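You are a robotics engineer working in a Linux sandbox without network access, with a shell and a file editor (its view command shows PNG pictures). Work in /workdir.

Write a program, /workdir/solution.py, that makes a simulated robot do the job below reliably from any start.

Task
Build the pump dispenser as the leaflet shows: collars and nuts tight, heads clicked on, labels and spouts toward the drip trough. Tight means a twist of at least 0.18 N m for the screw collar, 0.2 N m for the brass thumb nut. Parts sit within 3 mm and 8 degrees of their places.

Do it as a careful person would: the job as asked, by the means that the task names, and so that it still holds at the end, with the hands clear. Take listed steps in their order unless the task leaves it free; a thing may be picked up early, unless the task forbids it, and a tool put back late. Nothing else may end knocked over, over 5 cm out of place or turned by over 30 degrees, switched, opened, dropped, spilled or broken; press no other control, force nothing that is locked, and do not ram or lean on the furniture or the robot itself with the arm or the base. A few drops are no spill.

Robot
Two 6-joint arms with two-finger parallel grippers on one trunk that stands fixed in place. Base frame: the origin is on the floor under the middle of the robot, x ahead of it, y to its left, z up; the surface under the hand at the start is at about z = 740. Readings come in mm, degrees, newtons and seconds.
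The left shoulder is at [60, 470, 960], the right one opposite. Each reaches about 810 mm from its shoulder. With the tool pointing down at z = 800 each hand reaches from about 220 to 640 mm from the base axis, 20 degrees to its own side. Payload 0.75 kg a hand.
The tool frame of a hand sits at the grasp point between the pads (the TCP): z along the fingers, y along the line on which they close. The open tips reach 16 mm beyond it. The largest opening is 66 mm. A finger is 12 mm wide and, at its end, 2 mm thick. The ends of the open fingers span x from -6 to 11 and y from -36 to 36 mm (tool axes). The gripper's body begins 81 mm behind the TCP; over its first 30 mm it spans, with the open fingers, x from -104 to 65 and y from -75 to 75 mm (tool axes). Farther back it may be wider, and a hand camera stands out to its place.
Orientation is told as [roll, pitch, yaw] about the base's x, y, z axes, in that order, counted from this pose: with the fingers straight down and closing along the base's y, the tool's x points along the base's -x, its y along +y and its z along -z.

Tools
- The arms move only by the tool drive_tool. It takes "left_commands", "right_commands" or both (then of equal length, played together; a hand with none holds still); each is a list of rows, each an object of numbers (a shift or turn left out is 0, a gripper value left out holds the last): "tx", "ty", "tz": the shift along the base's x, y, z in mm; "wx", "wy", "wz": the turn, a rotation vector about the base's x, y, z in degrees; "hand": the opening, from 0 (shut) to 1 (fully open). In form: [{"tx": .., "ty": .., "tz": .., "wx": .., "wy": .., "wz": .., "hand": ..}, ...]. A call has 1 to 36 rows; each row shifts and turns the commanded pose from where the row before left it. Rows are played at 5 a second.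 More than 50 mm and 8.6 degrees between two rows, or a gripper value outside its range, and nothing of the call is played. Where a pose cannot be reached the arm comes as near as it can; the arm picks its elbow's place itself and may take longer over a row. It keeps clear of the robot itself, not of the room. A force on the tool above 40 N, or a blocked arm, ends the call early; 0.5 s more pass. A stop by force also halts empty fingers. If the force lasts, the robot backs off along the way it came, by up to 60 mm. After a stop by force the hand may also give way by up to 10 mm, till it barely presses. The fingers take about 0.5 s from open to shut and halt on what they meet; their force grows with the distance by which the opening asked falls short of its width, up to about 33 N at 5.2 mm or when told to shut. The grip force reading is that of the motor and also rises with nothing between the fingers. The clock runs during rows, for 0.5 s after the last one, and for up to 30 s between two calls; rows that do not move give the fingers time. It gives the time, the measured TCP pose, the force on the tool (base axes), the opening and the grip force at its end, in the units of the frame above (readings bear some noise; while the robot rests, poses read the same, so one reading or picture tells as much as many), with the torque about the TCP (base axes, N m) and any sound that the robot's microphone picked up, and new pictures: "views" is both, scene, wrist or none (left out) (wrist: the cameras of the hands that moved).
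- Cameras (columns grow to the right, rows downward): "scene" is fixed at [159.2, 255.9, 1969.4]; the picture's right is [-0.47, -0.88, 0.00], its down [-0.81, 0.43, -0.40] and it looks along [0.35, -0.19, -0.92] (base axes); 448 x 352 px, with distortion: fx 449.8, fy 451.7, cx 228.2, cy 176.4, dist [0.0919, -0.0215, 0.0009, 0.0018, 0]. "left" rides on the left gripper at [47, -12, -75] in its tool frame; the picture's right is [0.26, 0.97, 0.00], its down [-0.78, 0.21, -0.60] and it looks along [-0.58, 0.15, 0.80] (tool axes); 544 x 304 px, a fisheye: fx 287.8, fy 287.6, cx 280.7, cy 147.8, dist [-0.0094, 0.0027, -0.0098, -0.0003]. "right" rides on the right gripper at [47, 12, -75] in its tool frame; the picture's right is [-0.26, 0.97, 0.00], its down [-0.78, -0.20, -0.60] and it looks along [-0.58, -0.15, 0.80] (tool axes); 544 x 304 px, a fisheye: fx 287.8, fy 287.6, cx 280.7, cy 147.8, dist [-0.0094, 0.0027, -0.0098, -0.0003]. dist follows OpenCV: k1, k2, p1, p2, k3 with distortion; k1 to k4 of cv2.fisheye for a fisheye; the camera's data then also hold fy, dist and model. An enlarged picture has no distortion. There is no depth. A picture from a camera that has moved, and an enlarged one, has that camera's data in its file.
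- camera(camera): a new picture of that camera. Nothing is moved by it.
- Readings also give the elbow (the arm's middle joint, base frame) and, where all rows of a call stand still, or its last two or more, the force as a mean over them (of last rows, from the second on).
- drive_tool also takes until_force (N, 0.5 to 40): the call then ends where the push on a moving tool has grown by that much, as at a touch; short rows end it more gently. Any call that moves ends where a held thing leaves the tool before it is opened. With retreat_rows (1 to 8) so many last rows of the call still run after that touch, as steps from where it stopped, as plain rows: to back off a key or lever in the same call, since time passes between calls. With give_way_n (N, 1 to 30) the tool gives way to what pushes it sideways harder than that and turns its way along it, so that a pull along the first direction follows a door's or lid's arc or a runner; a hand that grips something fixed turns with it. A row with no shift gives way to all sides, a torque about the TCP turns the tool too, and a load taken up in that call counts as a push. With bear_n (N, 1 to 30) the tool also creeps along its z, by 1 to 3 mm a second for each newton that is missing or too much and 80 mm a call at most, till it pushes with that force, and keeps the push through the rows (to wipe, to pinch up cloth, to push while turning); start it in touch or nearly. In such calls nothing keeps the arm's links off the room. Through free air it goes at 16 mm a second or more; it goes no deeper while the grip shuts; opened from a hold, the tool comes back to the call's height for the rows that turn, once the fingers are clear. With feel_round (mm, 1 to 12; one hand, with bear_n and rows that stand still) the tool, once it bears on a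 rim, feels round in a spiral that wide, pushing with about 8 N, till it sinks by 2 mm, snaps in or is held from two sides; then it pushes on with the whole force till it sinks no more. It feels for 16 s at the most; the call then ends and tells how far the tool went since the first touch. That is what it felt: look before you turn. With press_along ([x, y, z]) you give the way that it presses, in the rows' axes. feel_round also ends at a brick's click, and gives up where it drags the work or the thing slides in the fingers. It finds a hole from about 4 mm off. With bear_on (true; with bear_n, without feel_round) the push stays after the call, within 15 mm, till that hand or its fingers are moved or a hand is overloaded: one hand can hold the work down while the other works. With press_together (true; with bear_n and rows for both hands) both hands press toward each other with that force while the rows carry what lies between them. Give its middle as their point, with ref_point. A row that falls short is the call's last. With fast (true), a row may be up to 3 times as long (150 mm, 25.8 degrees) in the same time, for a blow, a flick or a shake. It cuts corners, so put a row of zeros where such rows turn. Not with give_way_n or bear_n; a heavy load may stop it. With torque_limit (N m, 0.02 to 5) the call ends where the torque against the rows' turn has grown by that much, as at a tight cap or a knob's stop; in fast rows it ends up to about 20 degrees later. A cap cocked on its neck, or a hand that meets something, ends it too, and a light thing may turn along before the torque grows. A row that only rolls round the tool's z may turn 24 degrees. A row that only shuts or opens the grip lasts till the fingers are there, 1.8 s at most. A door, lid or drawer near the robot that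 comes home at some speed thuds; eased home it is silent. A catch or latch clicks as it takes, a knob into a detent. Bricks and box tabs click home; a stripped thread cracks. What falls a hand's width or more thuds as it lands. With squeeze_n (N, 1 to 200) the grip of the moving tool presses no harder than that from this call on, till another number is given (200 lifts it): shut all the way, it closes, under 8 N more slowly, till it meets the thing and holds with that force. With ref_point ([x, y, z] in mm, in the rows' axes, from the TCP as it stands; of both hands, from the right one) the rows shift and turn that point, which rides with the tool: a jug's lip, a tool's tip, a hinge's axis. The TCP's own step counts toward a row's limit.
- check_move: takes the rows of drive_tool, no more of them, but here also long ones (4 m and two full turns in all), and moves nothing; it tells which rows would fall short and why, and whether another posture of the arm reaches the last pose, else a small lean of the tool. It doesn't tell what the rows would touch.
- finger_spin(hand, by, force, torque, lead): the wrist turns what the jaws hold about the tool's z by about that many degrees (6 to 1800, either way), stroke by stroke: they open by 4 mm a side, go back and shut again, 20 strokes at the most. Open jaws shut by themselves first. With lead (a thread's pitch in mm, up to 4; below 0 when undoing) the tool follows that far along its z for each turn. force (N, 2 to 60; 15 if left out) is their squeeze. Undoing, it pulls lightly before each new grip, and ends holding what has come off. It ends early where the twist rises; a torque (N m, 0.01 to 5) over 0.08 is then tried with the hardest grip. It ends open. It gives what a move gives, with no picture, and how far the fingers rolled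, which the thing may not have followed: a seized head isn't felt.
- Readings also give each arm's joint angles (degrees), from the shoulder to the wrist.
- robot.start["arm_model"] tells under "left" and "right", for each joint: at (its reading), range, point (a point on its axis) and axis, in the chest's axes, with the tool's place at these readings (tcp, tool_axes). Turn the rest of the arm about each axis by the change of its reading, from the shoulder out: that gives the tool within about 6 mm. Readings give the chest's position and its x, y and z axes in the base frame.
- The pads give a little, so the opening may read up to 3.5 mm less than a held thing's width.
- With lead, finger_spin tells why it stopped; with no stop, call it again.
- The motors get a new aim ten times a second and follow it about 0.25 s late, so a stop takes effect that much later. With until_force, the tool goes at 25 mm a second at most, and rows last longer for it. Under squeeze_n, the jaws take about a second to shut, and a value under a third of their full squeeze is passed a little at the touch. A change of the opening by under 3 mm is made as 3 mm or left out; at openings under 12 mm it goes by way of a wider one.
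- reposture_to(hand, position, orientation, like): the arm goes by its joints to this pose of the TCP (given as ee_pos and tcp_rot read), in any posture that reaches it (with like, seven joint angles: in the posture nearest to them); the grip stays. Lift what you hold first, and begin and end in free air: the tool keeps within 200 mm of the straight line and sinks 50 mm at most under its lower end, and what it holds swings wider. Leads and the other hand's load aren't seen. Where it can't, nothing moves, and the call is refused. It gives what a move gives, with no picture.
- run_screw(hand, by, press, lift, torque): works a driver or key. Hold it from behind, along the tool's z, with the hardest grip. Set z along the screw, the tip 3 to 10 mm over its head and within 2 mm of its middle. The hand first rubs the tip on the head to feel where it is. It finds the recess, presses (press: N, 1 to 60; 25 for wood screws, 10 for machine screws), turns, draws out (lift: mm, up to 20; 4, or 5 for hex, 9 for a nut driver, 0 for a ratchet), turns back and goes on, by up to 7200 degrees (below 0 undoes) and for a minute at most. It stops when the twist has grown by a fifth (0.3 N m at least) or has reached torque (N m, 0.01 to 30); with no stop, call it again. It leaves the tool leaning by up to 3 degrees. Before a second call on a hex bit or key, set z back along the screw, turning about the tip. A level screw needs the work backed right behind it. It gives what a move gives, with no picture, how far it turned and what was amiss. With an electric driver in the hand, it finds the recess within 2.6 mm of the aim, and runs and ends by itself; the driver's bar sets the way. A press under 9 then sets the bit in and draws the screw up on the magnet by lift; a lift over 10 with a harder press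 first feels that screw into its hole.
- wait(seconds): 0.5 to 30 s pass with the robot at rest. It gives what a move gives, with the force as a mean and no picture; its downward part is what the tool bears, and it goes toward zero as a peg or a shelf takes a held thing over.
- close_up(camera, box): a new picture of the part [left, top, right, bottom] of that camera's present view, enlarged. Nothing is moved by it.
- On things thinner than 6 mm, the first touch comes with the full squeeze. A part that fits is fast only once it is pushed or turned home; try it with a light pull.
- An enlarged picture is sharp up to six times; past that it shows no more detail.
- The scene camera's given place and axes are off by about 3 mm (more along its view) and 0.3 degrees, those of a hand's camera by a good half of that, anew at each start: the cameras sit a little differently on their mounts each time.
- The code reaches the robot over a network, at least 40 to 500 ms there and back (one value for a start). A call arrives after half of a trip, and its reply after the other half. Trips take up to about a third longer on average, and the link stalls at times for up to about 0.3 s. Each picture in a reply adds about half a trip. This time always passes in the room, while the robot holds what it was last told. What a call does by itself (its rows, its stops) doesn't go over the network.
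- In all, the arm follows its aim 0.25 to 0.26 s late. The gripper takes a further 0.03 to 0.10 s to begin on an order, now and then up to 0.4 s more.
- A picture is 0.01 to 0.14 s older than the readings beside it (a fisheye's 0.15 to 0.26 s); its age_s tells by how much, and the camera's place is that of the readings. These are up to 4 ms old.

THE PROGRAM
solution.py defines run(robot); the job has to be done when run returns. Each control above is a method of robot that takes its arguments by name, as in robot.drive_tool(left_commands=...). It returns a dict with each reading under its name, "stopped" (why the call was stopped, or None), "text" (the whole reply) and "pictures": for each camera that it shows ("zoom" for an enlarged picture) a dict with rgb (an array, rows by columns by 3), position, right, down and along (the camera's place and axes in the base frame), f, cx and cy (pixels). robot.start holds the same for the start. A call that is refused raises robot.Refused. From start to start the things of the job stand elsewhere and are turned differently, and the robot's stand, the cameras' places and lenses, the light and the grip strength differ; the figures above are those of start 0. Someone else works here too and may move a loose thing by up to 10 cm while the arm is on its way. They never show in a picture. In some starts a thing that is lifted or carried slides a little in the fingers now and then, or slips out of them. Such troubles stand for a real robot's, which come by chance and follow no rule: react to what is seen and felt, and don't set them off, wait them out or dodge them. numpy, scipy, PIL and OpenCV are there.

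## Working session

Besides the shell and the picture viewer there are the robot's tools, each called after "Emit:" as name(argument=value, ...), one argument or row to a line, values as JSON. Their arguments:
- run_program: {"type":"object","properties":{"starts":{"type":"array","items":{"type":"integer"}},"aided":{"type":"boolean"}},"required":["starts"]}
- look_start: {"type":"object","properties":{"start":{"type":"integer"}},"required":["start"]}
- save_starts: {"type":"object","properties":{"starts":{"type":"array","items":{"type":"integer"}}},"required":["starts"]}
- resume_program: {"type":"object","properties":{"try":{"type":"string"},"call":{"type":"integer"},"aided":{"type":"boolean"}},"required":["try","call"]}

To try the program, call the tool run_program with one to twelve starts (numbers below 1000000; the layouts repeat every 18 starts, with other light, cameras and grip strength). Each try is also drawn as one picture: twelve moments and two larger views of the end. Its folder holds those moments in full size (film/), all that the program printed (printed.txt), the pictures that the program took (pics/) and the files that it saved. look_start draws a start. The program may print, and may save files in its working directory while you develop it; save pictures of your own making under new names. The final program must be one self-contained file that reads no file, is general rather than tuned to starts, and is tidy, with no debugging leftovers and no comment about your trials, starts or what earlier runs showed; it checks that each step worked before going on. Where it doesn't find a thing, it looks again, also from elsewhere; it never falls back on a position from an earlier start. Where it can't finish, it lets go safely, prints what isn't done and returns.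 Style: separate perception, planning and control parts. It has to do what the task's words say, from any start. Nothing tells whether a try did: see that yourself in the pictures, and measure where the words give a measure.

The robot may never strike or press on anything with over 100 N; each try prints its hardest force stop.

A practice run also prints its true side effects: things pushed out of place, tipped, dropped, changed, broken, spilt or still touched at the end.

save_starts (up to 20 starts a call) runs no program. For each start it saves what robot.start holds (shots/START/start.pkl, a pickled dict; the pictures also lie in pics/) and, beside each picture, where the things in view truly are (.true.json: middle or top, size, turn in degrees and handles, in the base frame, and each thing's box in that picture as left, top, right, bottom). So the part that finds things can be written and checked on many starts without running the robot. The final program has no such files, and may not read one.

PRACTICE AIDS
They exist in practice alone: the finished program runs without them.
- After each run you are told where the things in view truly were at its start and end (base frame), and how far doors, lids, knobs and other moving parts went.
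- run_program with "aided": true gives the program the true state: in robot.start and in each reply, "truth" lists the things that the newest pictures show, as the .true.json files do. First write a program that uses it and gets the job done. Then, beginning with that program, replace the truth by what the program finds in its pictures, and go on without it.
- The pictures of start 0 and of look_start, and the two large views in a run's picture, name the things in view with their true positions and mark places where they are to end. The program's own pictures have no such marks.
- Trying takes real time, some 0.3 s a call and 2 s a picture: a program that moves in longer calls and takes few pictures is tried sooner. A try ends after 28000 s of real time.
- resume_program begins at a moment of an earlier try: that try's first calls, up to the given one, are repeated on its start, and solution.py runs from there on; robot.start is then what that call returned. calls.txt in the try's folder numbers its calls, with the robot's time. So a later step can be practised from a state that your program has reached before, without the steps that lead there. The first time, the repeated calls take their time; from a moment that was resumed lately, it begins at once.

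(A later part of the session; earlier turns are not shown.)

```bash
cd /workdir && sed -n 561,1060p solution.py
```

```text
# ======================================================================================
# Perception: pictures and edge matching
# ======================================================================================

class View:
    """A picture with its lens. Points and rays are in the camera's own frame."""

    def __init__(self, picture):
        self.rgb = np.ascontiguousarray(picture["rgb"], np.uint8)
        axes = np.column_stack([picture[name] for name in ("right", "down", "along")])
        self.pose = pose_of(picture["position"], Rotation.from_matrix(axes).as_matrix())
        self.focal = np.array([picture["f"], picture.get("fy", picture["f"])])
        self.centre = np.array([picture["cx"], picture["cy"]])
        self.fisheye = picture.get("model") == "fisheye"
        self.distortion = np.array(picture.get("dist", np.zeros(5)), float)
        self.size = np.array(self.rgb.shape[1::-1])
        self.hidden = np.zeros(self.rgb.shape[:2], bool)
        lab = cv2.cvtColor(self.rgb.astype(np.float32) / 255, cv2.COLOR_RGB2Lab)
        self.lab = cv2.GaussianBlur(lab, (0, 0), 0.7)
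        self.maps = None

    def crop(self, pixels, border):
        """The part of the view around some pixels."""
        low = np.clip(pixels.min(0) - border, 0, self.size - 16).astype(int)
        high = np.clip(pixels.max(0) + border, low + 16, self.size).astype(int)
        part = copy.copy(self)
        part.rgb, part.lab, part.hidden = (np.ascontiguousarray(layer[low[1]:high[1], low[0]:high[0]])
                                           for layer in (self.rgb, self.lab, self.hidden))
        part.centre, part.size, part.maps = self.centre - low, high - low, None
        return part

    def cover(self, hulls):
        """A mask of the pixels that convex point sets cover."""
        mask = np.zeros(self.hidden.shape, np.uint8)
        for hull in hulls:
            points = ((hull[:, None] + hull[None]) / 2).reshape(-1, 3) if self.fisheye else hull
            points = points[points[:, 2] > (-20 if self.fisheye else 20)]
            if len(points):
                pixels = np.clip(np.round(self.project(points)), -9000, 9000).astype(np.int32)
                cv2.fillConvexPoly(mask, cv2.convexHull(pixels), 1)
        return mask

    def project(self, points):
        x, y, z = np.moveaxis(np.asarray(points, float), -1, 0)
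        k = self.distortion
        if self.fisheye:
            off_axis = np.hypot(x, y) + 1e-9
            angle = np.arctan2(off_axis, z)
            r2 = np.minimum(angle, 1.3) ** 2
            scale = angle * (1 + r2 * (k[0] + r2 * (k[1] + r2 * (k[2] + r2 * k[3])))) / off_axis
            u, v = x * scale, y * scale
        else:
            x, y = x / np.maximum(z, 1), y / np.maximum(z, 1)
            r2 = np.minimum(x * x + y * y, 1.5)
            scale = 1 + r2 * (k[0] + r2 * (k[1] + r2 * k[4]))
            u = x * scale + 2 * k[2] * x * y + k[3] * (r2 + 2 * x * x)
            v = y * scale + k[2] * (r2 + 2 * y * y) + 2 * k[3] * x * y
        return np.stack([u, v], axis=-1) * self.focal + self.centre

    def shows(self, pixels, border=4):
        """Which pixels lie in the picture and are not covered by the robot."""
        inside = np.all((pixels >= border) & (pixels < self.size - 1 - border), axis=-1)
        return inside & ~self.pick(self.hidden, pixels)

    def pick(self, layer, pixels):
        whole = np.clip(np.round(pixels), 0, self.size - 1).astype(int)
        return layer[whole[..., 1], whole[..., 0]]

    def sample(self, pixels):
        """Lab colours at a two-dimensional array of pixels."""
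        return cv2.remap(self.lab, pixels.astype(np.float32), None, cv2.INTER_LINEAR,
                         borderMode=cv2.BORDER_REPLICATE)


@dataclass
class Outline:
    """The edge points of some bodies that a view shows."""
    points: np.ndarray      # in the bodies' common frame
    pixels: np.ndarray
    normals: np.ndarray     # across the edge, in the picture
    polarity: np.ndarray    # +1 or -1 where it gets brighter or darker along the normal, else 0
    owner: np.ndarray       # which body
    index: np.ndarray       # which of that body's points

    def __len__(self):
        return len(self.points)

    @property
    def breadth(self):
        """How far the pixels spread in their narrowest direction."""
        return np.linalg.svd(self.pixels - self.pixels.mean(0), compute_uv=False)[1] / np.sqrt(len(self))

    def only(self, chosen):
        return Outline(*(values[chosen] for values in vars(self).values()))


def in_sight(eye, points, screens):
    """Which points none of the (shape, pose) screens hides from the eye."""
    distance = np.linalg.norm(points - eye, axis=1)
    rays, free = unit(points - eye), np.ones(len(points), bool)
    for shape, pose in screens:
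        middle = apply(pose, shape.middle) - eye
        near = free & (middle @ middle - (rays @ middle) ** 2 < shape.radius ** 2)
        if near.any():
            depth = shape.depth(apply(inverse(pose), eye), rays[near] @ pose[:3, :3])
            free[near] = depth > distance[near] - 0.3
    return free


def outline(view, camera, bodies, screens=()):
    """Projects the edges of (shape, pose) bodies, leaving out what bodies or screens cover."""
    eye, to_camera, columns = camera[:3, 3], inverse(camera), []
    for number, (shape, pose) in enumerate(bodies):
        local_eye = apply(inverse(pose), eye)
        points, across = shape.edges(local_eye)
        polarity = np.zeros(len(points))
        if shape.dark:
            for side in (-1, 1):
                rays = unit(points + side * 0.8 * across - local_eye)
                polarity -= side * np.isfinite(shape.depth(local_eye, rays))
        pixels, ahead, beside = (view.project(apply(to_camera @ pose, points + step))
                                 for step in (0, 0.3 * shape.tangents, 0.3 * across))
        normals = unit((ahead - pixels)[:, ::-1] * (1, -1))
        normals *= np.sign(np.sum(normals * (beside - pixels), axis=1, keepdims=True))
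        index = np.flatnonzero(view.shows(pixels) & ((polarity != 0) | (not shape.dark)))
        columns.append((apply(pose, points[index]), pixels[index], normals[index], polarity[index],
                        np.full(len(index), number), index))
    seen = Outline(*(np.concatenate(column) for column in zip(*columns)))
    return seen.only(in_sight(eye, seen.points, [*bodies, *screens]))


def find_edges(view, seen, reach):
    """For each outline point: the offset to the best edge along its normal, and its clarity."""
    steps = np.arange(-np.ceil(reach) - 2, np.ceil(reach) + 3)
    line = seen.pixels[:, None] + steps[None, :, None] * seen.normals[:, None]
    along = seen.normals[:, None, ::-1] * (1, -1)
    profile = sum(view.sample(line + side * along) for side in (-1.5, 0, 1.5)) / 3
    slope = (profile[:, 2:] - profile[:, :-2]) / 2
    polarity = seen.polarity[:, None]
    strength = np.where(polarity == 0, np.linalg.norm(slope, axis=2), polarity * slope[..., 0] / 1.5)
    before, peak, after = strength[:, :-2], strength[:, 1:-1], strength[:, 2:]
    offsets = steps[2:-2] + 0.5 * (before - after) / np.minimum(before - 2 * peak + after, -1e-6)
    clarity = np.where((peak >= before) & (peak > after), np.clip((peak - 0.5) / (np.abs(peak) + 0.7), 0, 1), 0)
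    best = np.argmax(clarity * np.exp(-(steps[2:-2] / reach) ** 2), axis=1)
    rows = np.arange(len(seen))
    return np.clip(offsets[rows, best], -reach - 1, reach + 1), clarity[rows, best]


@dataclass
class Match:
    """How bodies have to move to lie on a picture's edges."""
    motion: np.ndarray
    pivot: np.ndarray
    information: np.ndarray     # inverse covariance of the twist about the pivot
    pull: np.ndarray            # information times the twist that the edges alone ask for
    seen: Outline
    agreement: np.ndarray       # 0 to 1 for each point

    @property
    def quality(self):
        return self.agreement.sum() / (len(self.seen) + 3)


def edge_slopes(view, camera, seen, pivot):
    """By how many pixels each edge point moves along its normal for each unit of twist."""
    to_camera = inverse(camera)
    slopes = np.column_stack([
        np.sum((view.project(apply(to_camera, seen.points + 0.1 * axis)) - seen.pixels) * seen.normals, 1) * 10
        for axis in np.eye(3)])
    return np.c_[slopes, np.radians(np.cross(seen.points - pivot, slopes))]


def refine(view, camera, bodies, pivot, covariance, screens=(), twist=None, reaches=(6, 4, 3, 2, 2)):
    """Moves the bodies onto the nearest edges; the covariance tells how far they may be off."""
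    prior = np.linalg.inv(covariance)
    twist = np.zeros(6) if twist is None else np.array(twist, float)
    for reach in reaches:
        motion = twist_about(pivot, twist)
        seen = outline(view, camera, [(shape, motion @ pose) for shape, pose in bodies], screens)
        if len(seen) < 6:
            return Match(motion, pivot, np.zeros((6, 6)), np.zeros(6), seen, np.zeros(len(seen)))
        offsets, clarity = find_edges(view, seen, reach)
        slopes = edge_slopes(view, camera, seen, pivot + twist[:3])
        step = np.zeros(6)
        for scale in (0.8, 0.5, 0.35):
            weights = clarity / (1 + ((offsets - slopes @ step) / (scale * reach)) ** 2) ** 2
            information = slopes.T @ (weights[:, None] * slopes)
            step = np.linalg.solve(information + prior, slopes.T @ (weights * offsets) - prior @ twist)
        twist += step
    agreement = np.minimum(2 * clarity, 1) * np.exp(-((offsets - slopes @ step) / 1.2) ** 2)
    return Match(twist_about(pivot, twist), pivot, information, (information + prior) @ twist, seen, agreement)


DIRECTIONS = 12


def edge_maps(view):
    """How clearly each pixel lies near an edge of each direction: any edge, then dark to bright."""
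    if view.maps is None:
        du, dv = (cv2.Sobel(view.lab, cv2.CV_32F, *order, scale=1 / 8) for order in ((1, 0), (0, 1)))
        uu, vv, uv = (du * du).sum(2), (dv * dv).sum(2), (du * dv).sum(2)
        strength = np.sqrt(np.hypot(uu - vv, 2 * uv))
        crest = strength / (cv2.dilate(strength, np.ones((5, 5))) + 1e-3)
        clarity = np.clip((strength - 0.5) / (strength + 0.7), 0, 1) * crest
        angle, light_angle = 0.5 * np.arctan2(2 * uv, uu - vv), np.arctan2(dv[..., 0], du[..., 0])
        light = np.hypot(du[..., 0], dv[..., 0])
        light = light / (light + 3) * crest
        steps = (np.arange(2 * DIRECTIONS) * np.pi / DIRECTIONS).astype(np.float32)
        layers = [clarity * np.square(np.square(np.square(np.cos(angle - a)))) for a in steps[:DIRECTIONS]]
        layers += [light * np.square(np.square(np.maximum(np.cos(light_angle - a), 0))) for a in steps]
        view.maps = np.stack([np.pad(np.where(view.hidden, np.float32(0.1),
                                              cv2.blur(cv2.dilate(layer, np.ones((3, 3))), (3, 3))),
                                     1, constant_values=0.1) for layer in layers])
    return view.maps


def search(view, camera, bodies, pivot, spans, variants=(np.zeros(6),), screens=(), keep=3):
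    """Tries each variant twist with all shares (-1 to 1) of the two span twists; gives the best."""
    maps, to_camera, found = edge_maps(view), inverse(camera), []
    for variant in variants:
        motion = twist_about(pivot, variant)
        seen = outline(view, camera, [(shape, motion @ pose) for shape, pose in bodies], screens)
        if len(seen) < 8:
            continue
        seen = seen.only(np.unique(np.linspace(0, len(seen) - 1, 350).astype(int)))
        flows = [10 * (view.project(apply(to_camera @ twist_about(pivot, span / 10), seen.points)) - seen.pixels)
                 for span in spans]
        counts = [int(np.clip(np.median(np.linalg.norm(flow, axis=1)) / 2, 1, 35)) for flow in flows]
        a, b = np.meshgrid(*(np.linspace(-1, 1, 2 * count + 1, dtype=np.float32) for count in counts))
        u, v = (np.clip(seen.pixels[:, i] + 1.5 + a[..., None] * flows[0][:, i] + b[..., None] * flows[1][:, i],
                        0, view.size[i] + 1).astype(int) for i in (0, 1))
        facing = seen.normals * np.where(seen.polarity < 0, -1, 1)[:, None]
        layer = np.round(np.arctan2(facing[:, 1], facing[:, 0]) * DIRECTIONS / np.pi).astype(int)
        layer = np.where(seen.polarity == 0, layer % DIRECTIONS, DIRECTIONS + layer % (2 * DIRECTIONS))
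        score = maps[layer, v, u].sum(2) / np.float32(len(seen) + 5)
        for i, j in np.argwhere((score >= cv2.dilate(score, np.ones((5, 5)))) & (score > 0.8 * score.max())):
            found.append((score[i, j], variant + a[i, j] * spans[0] + b[i, j] * spans[1]))
    return [twist for _, twist in sorted(found, key=lambda item: -item[0])[:keep]]


def match(view, camera, bodies, pivot, covariance, spans, variants=(np.zeros(6),), screens=(), keep=3):
    """A wide search, then the best of the refined candidates."""
    twists = search(view, camera, bodies, pivot, np.array(spans, float), variants, screens, keep)
    return max((refine(view, camera, bodies, pivot, covariance, screens, twist) for twist in twists or [None]),
               key=lambda result: result.quality)


def fit(view, camera, bodies, screens, seen, pivot, covariance):
    """Matches bodies, searching as widely as the covariance of their twist calls for."""
    root = np.linalg.cholesky(covariance)
    _, spread, directions = np.linalg.svd(edge_slopes(view, camera, seen, pivot) @ root, full_matrices=False)
    spread, directions = spread / np.sqrt(len(seen)), directions @ root.T
    if spread[0] < 1.2:
        return refine(view, camera, bodies, pivot, covariance, screens, reaches=(4, 3, 2))
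    counts = np.minimum(np.round(spread[2:4] * 0.8), (4, 2)).astype(int)
    shares = itertools.product(*(2.5 * np.arange(-count, count + 1) / (count + 0.5) for count in counts))
    variants = [np.array(share) @ directions[2:4] for share in shares]
    part = view.crop(seen.pixels, 6 * spread[0] + 12)
    return match(part, camera, bodies, pivot, covariance, 3 * directions[:2], variants, screens, 2 + counts[1])


# ======================================================================================
# Perception: where everything is, and how well that is known
# ======================================================================================

CREEP = (0.05, 0.05, 0.02, 0.02, 0.02, 0.04)      # how far a thing may move unnoticed during a call


class Frame:
    """A pose on a parent. Its error is a twist in its own axes, one block of the world's filter."""

    def __init__(self, world, parent, local, errors):
        self.parent, self.local, self.block = parent, local, world.allocate(errors)
        world.frames.append(self)

    @property
    def pose(self):
        return self.parent.pose @ self.local if self.parent else self.local

    @property
    def position(self):
        return self.pose[:3, 3]

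    @property
    def root(self):
        return self.parent.root if self.parent else self

    def add_slopes(self, slopes, pivot, sign):
        slopes[:, self.block] += sign * lever(self.pose, pivot)
        if self.parent:
            self.parent.add_slopes(slopes, pivot, sign)

    def correct(self, change):
        self.local = self.local @ twist_about(np.zeros(3), change[self.block])


class Thing(Frame):
    def __init__(self, world, kind):
        super().__init__(world, None, np.eye(4), np.ones(6))
        self.kind, self.lost, self.fitted = kind, True, False
        self.handle = kind.handles[0] if kind.handles else None
        self.haunts = []        # (parent, local pose) pairs that it may have dropped into
        world.things.append(self)

    @property
    def known(self):
        return not self.lost and (not isinstance(self.parent, Thing) or self.parent.known)

    @property
    def loose(self):
        return self.handle is not None and self.parent is None

    @property
    def body(self):
        return self.kind.shape, self.pose

    @property
    def skin(self):
        return apply(self.pose, self.kind.shape.skin)

    @property
    def grip_point(self):
        return apply(self.pose, self.handle.point)


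class Hand(Frame):
    """The true tool pose: the joint readings, plus offsets and flex, plus passing slack in the base's axes."""

    OFFSETS = (1.2, 0.7, 0.9, 3.0, 2.5, 2.5)
    FLEX = (0.01, 1.5, 1.5, 6.0, 6.0, 0.01)
    SLACK = np.array([1.5, 1.5, 1.5, 0.5, 0.5, 0.5])

    def __init__(self, world, side, start):
        super().__init__(world, None, np.eye(4), self.SLACK)
        self.side, self.held = side, None
        self.failures = []      # postures in which a move or a grasp went wrong
        self.calibration, self.joint_block = np.zeros(12), world.allocate(self.OFFSETS + self.FLEX)
        self.read(start)
        mount = inverse(self.reading) @ View(start["pictures"][side]).pose
        self.camera = Frame(world, self, mount, (1.3, 1.3, 1.3, 0.15, 0.15, 0.15))

    def read(self, reply):
        rotation = Rotation.from_euler("xyz", reply[self.side + "_tcp_rot"], degrees=True).as_matrix()
        self.reading = pose_of(reply[self.side + "_ee_pos"], rotation @ TOOL_DOWN)
        self.opening = reply[self.side + "_width"]
        self.push = reply[self.side + "_ft_force"][2]
        self.twist = -self.reading[:3, 2] @ reply[self.side + "_torque"]
        rounded = np.delete(reply[self.side + "_joint angles"], 2).astype(float)
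        slopes = jacobian(self.side, rounded)
        miss = twist_between(tool_pose(self.side, rounded), self.reading)
        self.joints = rounded + np.linalg.solve(slopes.T @ slopes + np.eye(6), slopes.T @ miss)
        self.load = gravity_load(self.side, self.joints)
        self.locate()

    def locate(self):
        self.true_joints = self.joints + self.calibration[:6] + self.calibration[6:] * self.load
        self.flange = tool_pose(self.side, self.true_joints)

    @property
    def pose(self):
        return pose_of(self.flange[:3, 3] + self.local[:3, 3], self.local[:3, :3] @ self.flange[:3, :3])

    def readings_for(self, pose):
        """The joint readings at which the tool truly has that pose."""
        flange = pose_of(pose[:3, 3] - self.local[:3, 3], self.local[:3, :3].T @ pose[:3, :3])
        joints = joints_for(self.side, flange) - self.calibration[:6]
        return joints - self.calibration[6:] * gravity_load(self.side, joints)

    def add_slopes(self, slopes, pivot, sign):
        slopes[:, self.block] += sign * lever(pose_of(self.position), pivot)
        columns = jacobian(self.side, self.true_joints, pivot)
        slopes[:, self.joint_block] += sign * np.c_[columns, columns * self.load]

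    def correct(self, change):
        super().correct(change)
        self.calibration += change[self.joint_block]
        self.locate()


class World:
    """A Kalman filter over the things, the hands and the cameras."""

    def __init__(self, start):
        self.covariance, self.frames, self.things = np.zeros((0, 0)), [], []
        self.hands = {side: Hand(self, side, start) for side in SIDES}
        self.overview = View(start["pictures"]["scene"])
        self.scene = Frame(self, None, self.overview.pose, (3, 3, 6, 0.3, 0.3, 0.3))

    def allocate(self, errors):
        size = len(self.covariance)
        self.covariance = np.pad(self.covariance, (0, len(errors)))
        self.covariance[size:, size:] = np.diag(np.square(errors))
        return slice(size, size + len(errors))

    def all(self, *kinds):
        return [thing for thing in self.things if thing.known and (thing.kind in kinds or not kinds)]

    def on_floor(self, spots, thing):
        """Spots on the table, raised onto the stand's plate or the rack's where a part would lie on these."""
        spots = spots.copy()
        for holder in self.all(STAND, RACK) if thing.handle else ():
            low, high = holder.kind.shape.boxes[0]
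            local = apply(inverse(holder.pose), spots)[:, :2]
            spots[np.all((local > low[:2]) & (local < high[:2]), axis=1), 2] += high[2]
        return spots

    def read(self, reply):
        """Takes new joint readings. Things creep, and the farther an arm went, the less of its slack is left."""
        for thing in self.things:
            self.covariance[thing.block, thing.block] += np.diag(np.square(CREEP))
        for hand in self.hands.values():
            before = hand.joints
            hand.read(reply)
            travel = np.linalg.norm((hand.joints - before) * (1, 1, 1, 1, 1, 0.1))
            kept = np.exp(-travel / 60 - min(travel, 1) / 50)
            hand.local = blend(np.eye(4), hand.local, kept)
            self.covariance[hand.block] *= kept
            self.covariance[:, hand.block] *= kept
            self.covariance[hand.block, hand.block] += np.diag((1 - kept ** 2) * hand.SLACK ** 2)

    def slopes(self, frame, reference, pivot):
        """How the twist of a frame against a reference depends on the filter's errors."""
        slopes = np.zeros((6, len(self.covariance)))
        for member, sign in ((frame, 1), (reference, -1)):
            if member:
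                member.add_slopes(slopes, pivot, sign)
        return slopes

    def doubt(self, frame, reference, pivot):
        slopes = self.slopes(frame, reference, pivot)
        return slopes @ self.covariance @ slopes.T

    def measure(self, frame, reference, pivot, information, pull):
        """Takes in a twist of a frame against a reference; pull is information times twist."""
        slopes = self.slopes(frame, reference, pivot)
        shared = self.covariance @ slopes.T
        gain = shared @ np.linalg.inv(np.eye(6) + information @ slopes @ shared)
        covariance = self.covariance - gain @ information @ shared.T
        self.covariance = (covariance + covariance.T) / 2
        change = gain @ pull
        for member in self.frames:
            member.correct(change)

    def loosen(self, thing, errors, about=None):
        """Allows for a thing having moved, by errors along and about the base's axes or a pose's."""
        about = pose_of(thing.position) if about is None else about
        spread = lever(inverse(thing.pose) @ about, np.zeros(3)) * errors
        self.covariance[thing.block, thing.block] += spread @ spread.T

    def put(self, thing, parent, local, errors):
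        """Forgets what was known of a thing's pose and sets it anew."""
        thing.parent, thing.local, thing.lost = parent, local, False
        self.covariance[thing.block] = self.covariance[:, thing.block] = 0
        self.loosen(thing, errors)

    def hand_over(self, thing, parent, spin=0.0):
        """Lets a thing ride on a new parent from where it is now, with its model spun about its axis."""
        pose, carry = spun(thing.pose, spin), np.eye(len(self.covariance))
        carry[thing.block] = lever(pose, thing.position).T @ self.slopes(thing, parent, thing.position)
        self.covariance = carry @ self.covariance @ carry.T
        thing.parent, thing.local = parent, inverse(parent.pose) @ pose if parent else pose

    def constrain(self, thing, reference, pose, errors):
        """Takes in that a thing has a pose, within errors along and about the base's axes."""
        information = np.diag(1 / np.square(errors))
        self.measure(thing, reference, thing.position, information, information @ twist_between(thing.pose, pose))


# ======================================================================================
# Perception: tracking known things and finding new ones
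# ======================================================================================

ON_TABLE = np.array([1.0, 1.0, 0.0, 0.0, 0.0, 1.0])      # the ways in which a standing thing can move
GOOD_MATCH = 0.5


class Sight:
    """One view of the world."""

    def __init__(self, world, view, camera):
        self.world, self.view, self.camera = world, view, camera
        self.quality, self.in_plain_view = {}, []
        hulls = []
        for hand in world.hands.values():
            if hand is camera.parent:
                hulls += [apply(hand.pose, hull) for hull in finger_hulls(hand.opening)]
            else:
                hulls += arm_hulls(hand.side, hand.true_joints, hand.opening)
        blank = view.rgb.max(axis=2) == 0 if camera is world.scene else False
        view.hidden = cv2.dilate(self.cover(hulls) | blank, np.ones((9, 9))) > 0

    def project(self, points):
        return self.view.project(apply(inverse(self.camera.pose), points))

    def cover(self, hulls):
        return self.view.cover([apply(inverse(self.camera.pose), hull) for hull in hulls])

    def screens(self, *but):
```

```bash
cd /workdir && sed -n 1061,1560p solution.py
```

```text
        return [thing.body for thing in self.world.all() if thing not in but]

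    def rating(self, thing):
        """How well a thing, with all that it bears, has matched."""
        return np.median([quality for other, quality in self.quality.items() if thing in (other, other.root)] or 0)

    def confirms(self, thing):
        return self.rating(thing) > GOOD_MATCH

    def fit(self, things, slack=np.zeros(6)):
        """Matches things as one rigid group; None if too little of them is in view."""
        bodies, screens = [thing.body for thing in things], self.screens(*things)
        seen = outline(self.view, self.camera.pose, bodies, screens)
        if len(seen) < max(10, len(bodies[0][0].points) / 16 - 12) or seen.breadth < 2:
            return None
        pivot = seen.points.mean(0)
        covariance = self.world.doubt(things[0], self.camera, pivot) + np.diag(np.square(slack) + 0.05)
        return fit(self.view, self.camera.pose, bodies, screens, seen, pivot, covariance)

    def believe(self, frame, found, roughness=1.0):
        """Feeds a match to the filter, allowing for small errors of the models."""
        ray = found.pivot - self.camera.position
        error = roughness * max(0.2, 0.4 * np.linalg.norm(ray) / self.view.focal[0])
        share = error / (np.linalg.norm(found.seen.points.std(0)) + 1)
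        noise = np.diag([error ** 2] * 3 + [np.degrees(share) ** 2] * 3)
        noise[:3, :3] += np.outer(ray, ray) * share ** 2
        damping = np.linalg.inv(np.eye(6) + found.information @ noise)
        self.world.measure(frame, self.camera, found.pivot, damping @ found.information, damping @ found.pull)

    def track(self, *wanted):
        """Finds the camera's pose from all that stands in view, then the pose of each thing."""
        standing = [thing for thing in self.world.all() if not isinstance(thing.root, Hand)]
        standing.sort(key=lambda thing: np.linalg.norm(thing.position - self.camera.position))
        steady = [thing for thing in standing if self.steady(thing)]
        if steady and np.trace(self.world.doubt(steady[0], self.camera, steady[0].position)) > 6:
            found = self.fit(steady)
            if found and found.quality > 0.4 and len(found.seen) > 100:
                self.believe(steady[np.bincount(found.seen.owner).argmax()], found, roughness=4)
        for thing in sorted(self.world.all(), key=lambda thing: -len(thing.kind.shape.points)):
            if thing in wanted or (thing in steady and self.is_landmark(thing)):
                self.follow(thing, thing in wanted)
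        if any(map(self.confirms, self.quality)):
            for thing in self.in_plain_view:
                thing.lost = self.rating(thing) < (0.42 if thing.kind is STAND else 0.25)
        return self

    def calibrate(self):
        """Finds how a hand camera sits on its mount from its own fingers."""
        hand = self.camera.parent
        bare = copy.copy(self.view)
        bare.hidden = np.zeros_like(bare.hidden)
        found = refine(bare, self.camera.pose, [(finger_shape(hand.opening), hand.pose)], hand.position,
                       self.world.doubt(hand, self.camera, hand.position), reaches=(10, 6, 4, 3, 2))
        if found.quality > GOOD_MATCH:
            self.believe(hand, found)

    def steady(self, thing):
        return np.trace(self.world.doubt(thing, self.world.scene, thing.position)[:2, :2]) < 40

    def pixel_size(self, kind, position):
        return kind.shape.radius * self.view.focal[0] / np.linalg.norm(position - self.camera.position)

    def is_landmark(self, thing):
        return self.pixel_size(thing.kind, thing.position) > 14 and thing.kind is not CRADLE

    def follow(self, thing, insist):
        found = self.fit([thing])
        if not found:
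            return
        if grade(thing, found) < (0.55 if thing.kind is STAND else 0.65 * insist) and not thing.fitted:
            slack = 5 * ON_TABLE if thing.parent is None else np.array([2, 2, 2, 4, 4, 4])
            wider = self.fit([thing], slack)
            if grade(thing, wider) > max(GOOD_MATCH, grade(thing, found) + 0.12):
                self.world.loosen(thing, slack, pose_of(wider.pivot))
                found = wider
        self.quality[thing] = grade(thing, found)
        if self.quality[thing] > GOOD_MATCH:
            self.believe(thing, found, roughness=4 if thing.kind is LEAFLET else 1)
        if thing.parent is None and len(found.seen) > (250 if thing.kind is STAND else 50):
            self.in_plain_view.append(thing)

    def printed(self, flask, face):
        """Whether there is print on the face that lies so many degrees round a flask; None if it isn't seen."""
        pose, eye = spun(flask.pose, face), self.camera.position
        y, z = np.meshgrid(np.arange(-14, 15), np.arange(-12, 13))
        points = apply(pose, np.dstack([0 * y, y, z]) + LABEL)
        pixels, brush = self.project(points), np.ones((7, 7))
        seen = self.view.shows(pixels) & in_sight(eye, points.reshape(-1, 3), self.screens(flask)).reshape(y.shape)
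        seen = cv2.erode(seen.astype(np.uint8), brush) > 0
        if seen.mean() < 0.6 or unit(apply(pose, LABEL) - eye) @ pose[:3, 0] < 0.3:
            return None
        ink = cv2.morphologyEx(self.view.sample(pixels)[..., 0], cv2.MORPH_BLACKHAT, brush)
        return bool(np.percentile(ink[seen], 90) > 2.5)

    def colours(self):
        """Each pixel's colour against the table's, as the kinds' colour bounds take it."""
        pixels = self.project(table_grid(15))
        smooth = np.log(cv2.blur(self.view.rgb, (3, 3)).astype(np.float32) + 10)
        table = self.view.pick(smooth, pixels[self.view.shows(pixels)])
        red, green, blue = np.moveaxis(smooth - (np.median(table, axis=0) if len(table) else 0), 2, 0)
        return np.dstack([green, red - green, blue - green])

    def unexplained(self, kind, near):
        """The patches of a kind's colour that belong to no known thing and are not far too large."""
        known = self.cover([apply(thing.pose, hull) for thing in self.world.all() for hull in thing.kind.shape.hulls])
        mask = cv2.inRange(self.colours, *kind.colour)
        mask[self.view.hidden | (cv2.dilate(known, np.ones((7, 7))) > 0)] = 0
        radius = self.pixel_size(kind, near)
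        _, patches, sizes, _ = cv2.connectedComponentsWithStats(mask)
        mask[sizes[patches, cv2.CC_STAT_AREA] > 12 * radius ** 2] = 0
        mask = cv2.morphologyEx(mask, cv2.MORPH_CLOSE, np.ones((1 + 2 * int(radius / 10),) * 2))
        return np.pad(mask[1:-1, 1:-1], 1) > 0

    def colour_share(self, thing):
        """How much of a thing, of all that nothing stands in front of, shows in its own colour."""
        points = apply(thing.pose, thing.kind.shape.skin * (0.8, 0.8, 0.95))
        pixels = self.project(points[in_sight(self.camera.position, points, self.screens(thing))])
        coloured = self.view.pick(cv2.inRange(self.colours, *thing.kind.colour), pixels) > 0
        return np.sum(coloured & self.view.shows(pixels)) / (len(pixels) + 1)

    def right_way_up(self, kind, pose):
        """Whether the shading on top of a collar or nut bears out the end on which a pose has it."""
        if not kind.flat or abs(pose[2, 2]) < 0.7:
            return True
        top = pose_of((*pose[:2, 3], apply(pose, kind.shape.skin)[:, 2].max()))
        rings = [hoops(0 * UP, UP, radius, 1)[0] @ turn(9 * radius * UP) for radius in np.linspace(*kind.flat, 12)]
        dim, bright = np.percentile(self.view.sample(self.project(apply(top, rings)))[..., 0], (15, 85))
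        return (bright - dim < 0.16 * (bright + 5)) == (pose[2, 2] > 0)

    def detect(self, thing, rest, area):
        """The best (score, pose, match) of a thing that rests in the given way in an area."""
        kind, shape = thing.kind, thing.kind.shape
        load = [other for other in self.world.things if other is thing or (other.root is thing and not other.lost)]
        mask = np.any([self.unexplained(part, (*np.mean(area, 0), TABLE_Z)) for part in {one.kind for one in load}], 0)
        core = apply(rest, shape.core)
        rest, core = shifted(rest, core.mean(0) * (-1, -1, 0)), core - core.mean(0) * (1, 1, 0)
        spots = self.world.on_floor(table_grid(8 if shape.radius > 70 else 4, area), thing)
        blurred = cv2.blur(mask.astype(np.float32), (15, 15))
        pixels = self.project(spots + core.mean(0))
        spots = spots[self.view.shows(pixels) & (self.view.pick(blurred, pixels) > 0.1)]
        period = kind.span if tilt_of(rest) < 45 or (tilt_of(rest) > 135 and not kind.span) else 360
        yaws = np.arange(-period / 2, period / 2 + 0.1, 6 if shape.radius > 70 else 10) + yaw_of(thing.pose)
        filled = np.array([self.view.pick(mask, self.project(spots[:, None] + core @ turn(yaw * UP).T)).mean(1)
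                           for yaw in yaws])
        best = 0, None, None
        for attempt in range(8):
            if not filled.size or filled.max() < 0.2 or best[0] > (0.85 if attempt < 2 else kind.score):
                break
            spot = spots[filled.max(0).argmax()]
            near = np.linalg.norm(spots - spot, axis=1) < 30
            variants = [np.r_[spots[near][row.argmax()] - spot, yaw * UP]
                        for yaw, row in zip(wrap(yaws), filled[:, near]) if row.max() > 0.85 * filled.max()]
            pose = shifted(rest, spot)
            corners = spot + core.mean(0) + corners_of([-np.ones(3), np.ones(3)]) * (shape.radius + 15)
            found = match(self.view.crop(self.project(corners), 10), self.camera.pose,
                          [(part.kind.shape, pose @ inverse(thing.pose) @ part.pose) for part in load], spot,
                          np.diag([400, 400, 0.01, 0.01, 0.01, 1e6]), max(10, shape.radius / 8) * np.eye(6)[:2],
                          variants, self.screens())
            pose = found.motion @ pose
            pixels = self.project(apply(pose, shape.core))
            coloured, shown = self.view.pick(mask, pixels).mean(), self.view.shows(pixels).mean()
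            score = found.quality * min(1, 5 * coloured, 1.5 * shown)
            best = max(best, (score, pose, found), key=lambda item: item[0])
            filled[:, near] = 0
        return best

    def find(self, thing, area=TABLE_AREA, tumbled=False):
        """Looks for a lost thing as it is laid out, or in any way that it may lie, and puts it back in the world."""
        kind = thing.kind
        finds = [self.detect(thing, rest, area) for rest in (kind.rests if tumbled else kind.rests[:1])]
        finds = [(score - tilt_of(pose) / 3000, pose, found) for score, pose, found in finds
                 if score > kind.score and (not tumbled or self.right_way_up(kind, pose))]
        if finds:
            self.quality[thing], pose, found = max(finds, key=lambda item: item[0])
            leaning = np.array([0, 0, 6, 4, 4, 0]) * (tumbled and thing.handle is not None and kind.span == 180)
            self.world.put(thing, None, pose, 30 * ON_TABLE + rocking(pose) + leaning)
            found.pivot, found.pull = apply(found.motion, found.pivot), np.zeros(6)
            self.believe(thing, found)
            thing.fitted, thing.haunts = False, []
        return bool(finds)

    def recall(self, thing):
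        """Looks for a lost thing where it has sat, or may have dropped in."""
        last = thing.parent, thing.local
        for parent, local in [last] + thing.haunts:
            if isinstance(parent, Thing) and parent.known:
                self.world.put(thing, parent, local, (1, 1, 2, 1.5, 1.5, 15 if thing.kind is HEAD else 2))
                self.follow(thing, False)
                if self.quality.get(thing, 0) > GOOD_MATCH and self.colour_share(thing) > 0.15:
                    return True
        (thing.parent, thing.local), thing.lost = last, True
        return False


def grade(thing, found):
    """The quality of a thing's match. A long thing's sides still match after it has slid, so its ends have to."""
    ends = found.agreement[np.abs(thing.kind.shape.tangents[found.seen.index, 1]) < 0.7]
    if thing.kind in (STAND, TROUGH, BAR) and len(ends) > 8:
        return min(found.quality, ends.mean() + 0.05)
    return found.quality


def rocking(pose):
    """The errors of a thing's height and tilt as it rests on the table."""
    return np.full(6, 0.15) if tilt_of(pose) < 45 else np.array([1, 1, 1, 3, 3, 3])


def stitched(views):
    """Joins enlarged pictures from one camera into a single view."""
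    focal = np.median([view.focal[0] for view in views])
    low = np.min([-view.centre / view.focal for view in views], axis=0) * focal
    high = np.max([(view.size - view.centre) / view.focal for view in views], axis=0) * focal
    width, height = (high - low).astype(int)
    rgb = np.zeros((height, width, 3), np.uint8)
    for view in views:
        scale = focal / view.focal
        cv2.warpAffine(view.rgb, np.c_[np.diag(scale), -low - scale * view.centre], (width, height), rgb,
                       cv2.INTER_LINEAR, cv2.BORDER_TRANSPARENT)
    right, down, along, position = views[0].pose[:3].T
    return View(dict(rgb=rgb, right=right, down=down, along=along, position=position, f=focal, cx=-low[0], cy=-low[1]))


# ======================================================================================
# Planning
# ======================================================================================

BUILDER = "left"            # the arm that assembles
WRIST_REACH = 593.0         # from the shoulder, with the elbow still a little bent
JOINT_RANGE = np.array([(-165, -95, 28, -100, 14, -166), (165, 69.3, 165, 100, 120, 166)])
JOINT_MARGIN = np.array([10, 2, 6, 40, 10, 40])
TRUNK_FRONT, TRUNK_TOP = 178.0, 830.0     # the gripper has to stay before the trunk, or the TCP above it
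GRIPPER = np.array([(0, 0, 0), *itertools.product((-38, 53), (-75, 75), (-90,))], float)
PAD = np.array([0.0, 0.0, 11.0])        # the middle of the grip in the tool frame
FINGERTIP = np.array([3.8, 0.0, 11.0])  # the middle of the pads, which lies a little off the wrist's axis
WRIST_TURN = 160.0          # how far the last joint is wound either way for screwing
OFF_CENTRE_PULL = 40.0      # a longer pull in an outer pocket would swing the stand round
STALLING = 50.0             # the cost of a pull that is likely to fail
NO_POINTS = np.zeros((0, 3))
AZIMUTHS = np.arange(0, 360, 15)


@dataclass(eq=False)
class Place:
    """Where a part belongs."""
    kind: Kind
    stand: Thing
    offset: tuple           # from the part that it sits on, or else from the stand
    rims: tuple             # the heights above its seat at which it may catch on its way down
    base: "Place" = None
    proud: float = 0.0      # the height at which it rests until it is screwed or pressed home
    leeway: tuple = (2.8, 2.8, 2.8)     # how far off a part that sits right may be seen
    sides: tuple = (0,)     # the azimuths on the stand along which to check on it
    thing: Thing = None     # the part, once it has been put there
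    wound: float = 0.0      # degrees that it has been screwed down
    fast: bool = False      # it was felt to be tight, or heard to snap
    done: bool = False      # it was seen to sit right

    @property
    def host(self):
        return self.base.thing if self.base else self.stand

    @property
    def pose(self):
        return pose_of(apply(self.host.pose, self.offset), self.stand.pose[:3, :3])

    def miss(self, thing):
        """The twist from the place to a thing, leaving out the turns that make no difference."""
        yaw = yaw_of(thing.pose) - yaw_of(self.pose)
        allowed = yaw - wrap(yaw, self.kind.span) if self.kind.span else yaw
        return twist_between(spun(self.pose, allowed), thing.pose)

    def bears(self, thing):
        miss = self.miss(thing)
        return np.linalg.norm(miss[:2]) < 15 and miss[2] > -8

    def holds(self, thing):
        """Whether a thing has got past the rims."""
        miss = self.miss(thing)
        return np.linalg.norm(miss[:2]) < 4 and miss[2] < self.rims[-1] - 2 and tilt_of(thing.pose) < 10

    def seats(self, thing):
        miss = self.miss(thing)
        square = abs(miss[5]) < 5 and (self.fast or np.linalg.norm(miss[3:5]) < 6)
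        return square and np.linalg.norm(np.r_[miss[:2], max(miss[2], 0)] / self.leeway) < 1


def leaflet_places(stand):
    """All places in the order of the leaflet's steps."""
    trough = [Place(TROUGH, stand, (SEAT_X, 0, PLATE_TOP), (RAIL_TOP - PLATE_TOP,),
                    leeway=(8, 8, 1.2), sides=(90, -90))]
    flasks = [Place(kind, stand, (ROW_X, y, PLATE_TOP), (POCKET_TOP - PLATE_TOP,))
              for kind, y in zip(FLASKS, POCKET_YS)]
    tubes = [Place(TUBE, stand, (0, 0, NECK_TOP + 1), (TUBE_LENGTH, 25), flask) for flask in flasks]
    collars = [Place(COLLAR, stand, (0, 0, 94.5), (52, 37, 14), flask, 7.5) for flask in flasks]
    bar = [Place(BAR, stand, (ROW_X, 0, POST_TOP), (34, STUD_TOP - POST_TOP), leeway=(3, 3, 5))]
    nuts = [Place(NUT, stand, (ROW_X, y, POST_TOP + BAR_THICKNESS), (13,), proud=6, leeway=(3, 3, 4)) for y in POST_YS]
    heads = [Place(HEAD, stand, (0, 0, STEM_TOP - 9.5), (11.0,), tube, 6) for tube in tubes]
    return trough + flasks + tubes + collars + bar + nuts + heads


def free_sleeve(world, rack):
    """The place in the rack that is farthest from any tube."""
    sleeves = [Place(TUBE, rack, (0, y, SLEEVE_TOP), (TUBE_LENGTH, 25)) for y in SLEEVE_YS]
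    tubes = np.array([tube.position for tube in world.all(TUBE)])
    return max(sleeves, key=lambda sleeve: np.linalg.norm(tubes - sleeve.pose[:3, 3], axis=1).min())


def next_aim(misses):
    """The likeliest offset of a hole from where it is seen, after a part has missed it at some offsets."""
    spots = table_grid(0.25, [(-4, -4), (3, 3)])[:, :2]
    chance = np.exp(-np.linalg.norm(spots, axis=1) / 0.7)
    for miss in misses:
        chance *= 1 - 0.9 * np.exp(-np.sum((spots - miss) ** 2, axis=1))
    return spots[chance.argmax()]


def obstacles(world, *but):
    """Points on all known things, and on the stand and the rack where they were last seen."""
    things = [thing for thing in world.things if thing.known or thing.root.kind in (STAND, RACK)]
    return np.vstack([NO_POINTS] + [thing.skin for thing in things if thing not in but])


def reach_to(side, points):
    return np.linalg.norm((points - shoulder(side))[..., :2], axis=-1)


def tool_rotation(azimuth, pitch=0.0, roll=0.0):
    """The hand camera looks toward the azimuth, and with a pitch the fingers point that way too."""
    return turn(azimuth * UP) @ turn((0, -pitch, 0)) @ turn((roll, 0, 0)) @ TOOL_DOWN


def within_reach(side, tool):
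    """The tool pose, drawn toward the shoulder at the same height if it is too far off."""
    wrist = apply(tool, -HAND_LENGTH * UP) - shoulder(side)
    excess = np.linalg.norm(wrist[:2]) - np.sqrt(WRIST_REACH ** 2 - wrist[2] ** 2)
    return shifted(tool, -max(excess, 0) * unit(wrist * (1, 1, 0)))


def lowest(tool, opening):
    return apply(tool, np.vstack(hand_hulls(opening)))[:, 2].min()


def above_table(tool, opening):
    return shifted(tool, max(TABLE_Z + 0.7 - lowest(tool, opening), 0) * UP)


def resting(kind, pose):
    """The pose, raised or lowered until a thing just touches the table."""
    return shifted(pose, (TABLE_Z - apply(pose, kind.shape.skin)[:, 2].min()) * UP)


def roll_of(tool):
    """By how much the line between the pads slopes."""
    return np.degrees(np.arcsin(np.clip(tool[2, 1], -1, 1)))


def levelled(tool):
    """The tool pose, rolled back until neither finger hangs much lower than the other."""
    excess = roll_of(tool) - np.clip(roll_of(tool), -10, 10)
    return twist_about(apply(tool, PAD), np.r_[0, 0, 0, excess * unit(np.cross(UP, tool[:3, 1]))]) @ tool


def grasp_width(handle, tool):
    """The opening just before the fingers shut; with a roll it is less, to keep the lower finger up."""
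    return max(handle.approach - abs(roll_of(tool)) / 2.5, handle.width + 7)


def way_out(tool, thing):
    """How far the tool has to back off along the fingers until they are above a thing."""
    return (thing.skin[:, 2].max() - apply(tool, (4, 0, TIP_Z))[2]) / max(-tool[2, 2], 0.6)


def clearance(tool, opening, points, stroke=0.0):
    return hand_distance(apply(inverse(tool), points), opening, stroke)


def nearby(points, centre, radius=270):
    return points[np.linalg.norm(points - centre, axis=1) < radius]


def strain(hand, tool):
    """A cost that grows toward the ends of the joints' ranges and is infinite past them."""
    joints = joints_for(hand.side, tool)
    readings = joints - (hand.true_joints - hand.joints)
    margins = np.minimum(np.minimum(joints, readings) - JOINT_RANGE[0], JOINT_RANGE[1] - readings)
    if margins.min() <= 0 or reach_to(hand.side, tool[:3, 3]) < 170:
        return np.inf
    as_read = tool_pose(hand.side, readings) if tool[0, 3] < TRUNK_FRONT + 140 else tool
    from_trunk = max(apply(as_read, GRIPPER)[:, 0].min() - TRUNK_FRONT, as_read[2, 3] - TRUNK_TOP)
    if from_trunk <= 0:
        return np.inf
    bad_luck = sum(np.abs(joints - posture).max() < 10 for posture in hand.failures)
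    return np.exp(-margins / JOINT_MARGIN).sum() + 2 * np.exp(-from_trunk / 10) + min(bad_luck, 1.5)


def effort(hand, tool, opening, rise, points, stroke=0.0):
    """The cost of working at a tool pose among obstacle points, and of rising from there."""
    cost = strain(hand, tool)
    if cost < np.inf:
        cost = max(cost, strain(hand, shifted(tool, rise * UP)))
    if cost < np.inf:
        gap = clearance(tool, opening, points, stroke)
        cost += 4 * np.exp(-gap / 6) if gap > -5 else np.inf
    return cost


def travel_height(world, hand, goal):
    """A height of the TCP at which the hand and its load pass over all that is near their way."""
    ends = [joints_for(hand.side, pose) for pose in (hand.pose, goal)]
    poses = [tool_pose(hand.side, joints) for joints in np.linspace(*ends, 7)]
    load = apply(hand.held.local, hand.held.kind.shape.skin) if hand.held else NO_POINTS
    body = np.vstack(hand_hulls(hand.opening) + [load])
    hang = max(-(body @ pose[2, :3]).min() for pose in poses)
    points = obstacles(world, hand.held, *world.all(LEAFLET))
    near = np.any([np.linalg.norm(points[:, :2] - pose[:2, 3], axis=1) < 170 for pose in poses], axis=0)
    return points[near, 2].max(initial=TABLE_Z) + hang + 25


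def viewpoint(hand, point, azimuth, distance, slant):
    """The tool pose from which the hand camera sees a point between the open fingers."""
    rotation = tool_rotation(azimuth, slant - 24)
    return pose_of(point - rotation @ (hand.camera.local[:3, 3] + distance * turn((0, -24, 0)) @ UP), rotation)


def plan_look(hands, point, azimuth=None):
    """A (hand, tool pose) to look at a point: from above, or closely along an azimuth."""
    from_above = itertools.product((320, 380, 440), (0,), (25, 35, 45, 55, 65))
    from_aside = itertools.product((245, 290), (0, 25, -25, 50, -50), (35, 45, 55))
    for (distance, slew, slant), hand in itertools.product(from_above if azimuth is None else from_aside, hands):
        along = heading(point - shoulder(hand.side)) if azimuth is None else azimuth
        tool = viewpoint(hand, point, along + slew, distance, slant)
        if strain(hand, tool) < 2 and lowest(tool, FULL_OPENING) > TABLE_Z + 180:
            return hand, tool
    return None


@dataclass
class Carry:
    """A way for a hand to take a thing to a goal."""
    cost: float
    hand: Hand
    thing: Thing
    handle: Handle = None
    grip: np.ndarray = None     # the tool's pose in the thing's frame


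def grip_pose(handle, pad, azimuth, pitch, roll):
    """With a roll, the fingers go deeper, so that the upper one still gets hold of its edge."""
    rotation = tool_rotation(azimuth, pitch, roll)
    deeper = max(handle.width / 2 * np.sin(np.radians(abs(roll))) - 2, 0)
    return pose_of(handle.point - rotation @ (pad - deeper * UP), rotation)


def leans(kind, fitting):
    """The (cost, handle, pitch, roll) to try, cheapest first. To fit a tube, the camera has to see its end."""
    handle, pitches = kind.handles[0], (0, 12, -12, 24, -24, 36, 46)
    if fitting:
        pitches = (0, -10, -20, -28, -36, -44) if kind is TUBE else (0,)
    options = [(abs(pitch) / 25, handle, pitch, 0) for pitch in pitches]
    if kind is not TUBE:
        options.append((2, replace(handle, approach=handle.width + 7), 0, 0))
    if kind.span == 180 and not fitting:
        options += [((abs(pitch) + 2 * abs(roll)) / 25, handle, pitch, roll)
                    for roll in (10, -10, 18, -18, 25, -25) for pitch in pitches if abs(roll) < 25 or not pitch]
        options += [(2.5 + abs(roll) / 12, rim, 0, roll) for rim in kind.handles[1:]
                    for roll in (25, -25, 30, -30, 36, -36, 42, -42)]
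    return sorted(options, key=lambda option: option[0])


def spins(kind):
    """The turns about a thing's axis that make no difference."""
    return np.arange(0, 360, kind.span or 15)


def put_effort(hand, handle, tool, rise, points):
    return effort(hand, above_table(levelled(tool), handle.release), handle.release, rise, points)


def plan_carry(world, hand, thing, goal=None, rise=30, fitting=False, start=None):
    """The easiest grip that suits both where a thing is and where it has to go, if that is known."""
    kind, start = thing.kind, thing.pose if start is None else start
    others = obstacles(world, thing, *(world.all(CRADLE) if kind is BAR else ()))
    at_start, at_goal = (NO_POINTS if pose is None else nearby(others, pose[:3, 3]) for pose in (start, goal))
    pad, azimuths = PAD if fitting else FINGERTIP, AZIMUTHS
    if kind.span == 180:
        azimuths = (90, 270)
    elif kind is HEAD:
        azimuths = AZIMUTHS[np.abs(wrap(AZIMUTHS, 180)) <= 30]

    @functools.cache
    def put_cost(handle, *angles):
        return 0 if goal is None else put_effort(hand, handle, goal @ grip_pose(handle, pad, *angles), rise, at_goal)

    best = Carry(np.inf, hand, thing)
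    for (lean_cost, handle, pitch, roll), azimuth in itertools.product(leans(kind, fitting), azimuths):
        if lean_cost > best.cost:
            break
        grip = grip_pose(handle, pad, azimuth, pitch, roll)
        opening = grasp_width(handle, start @ grip)
```

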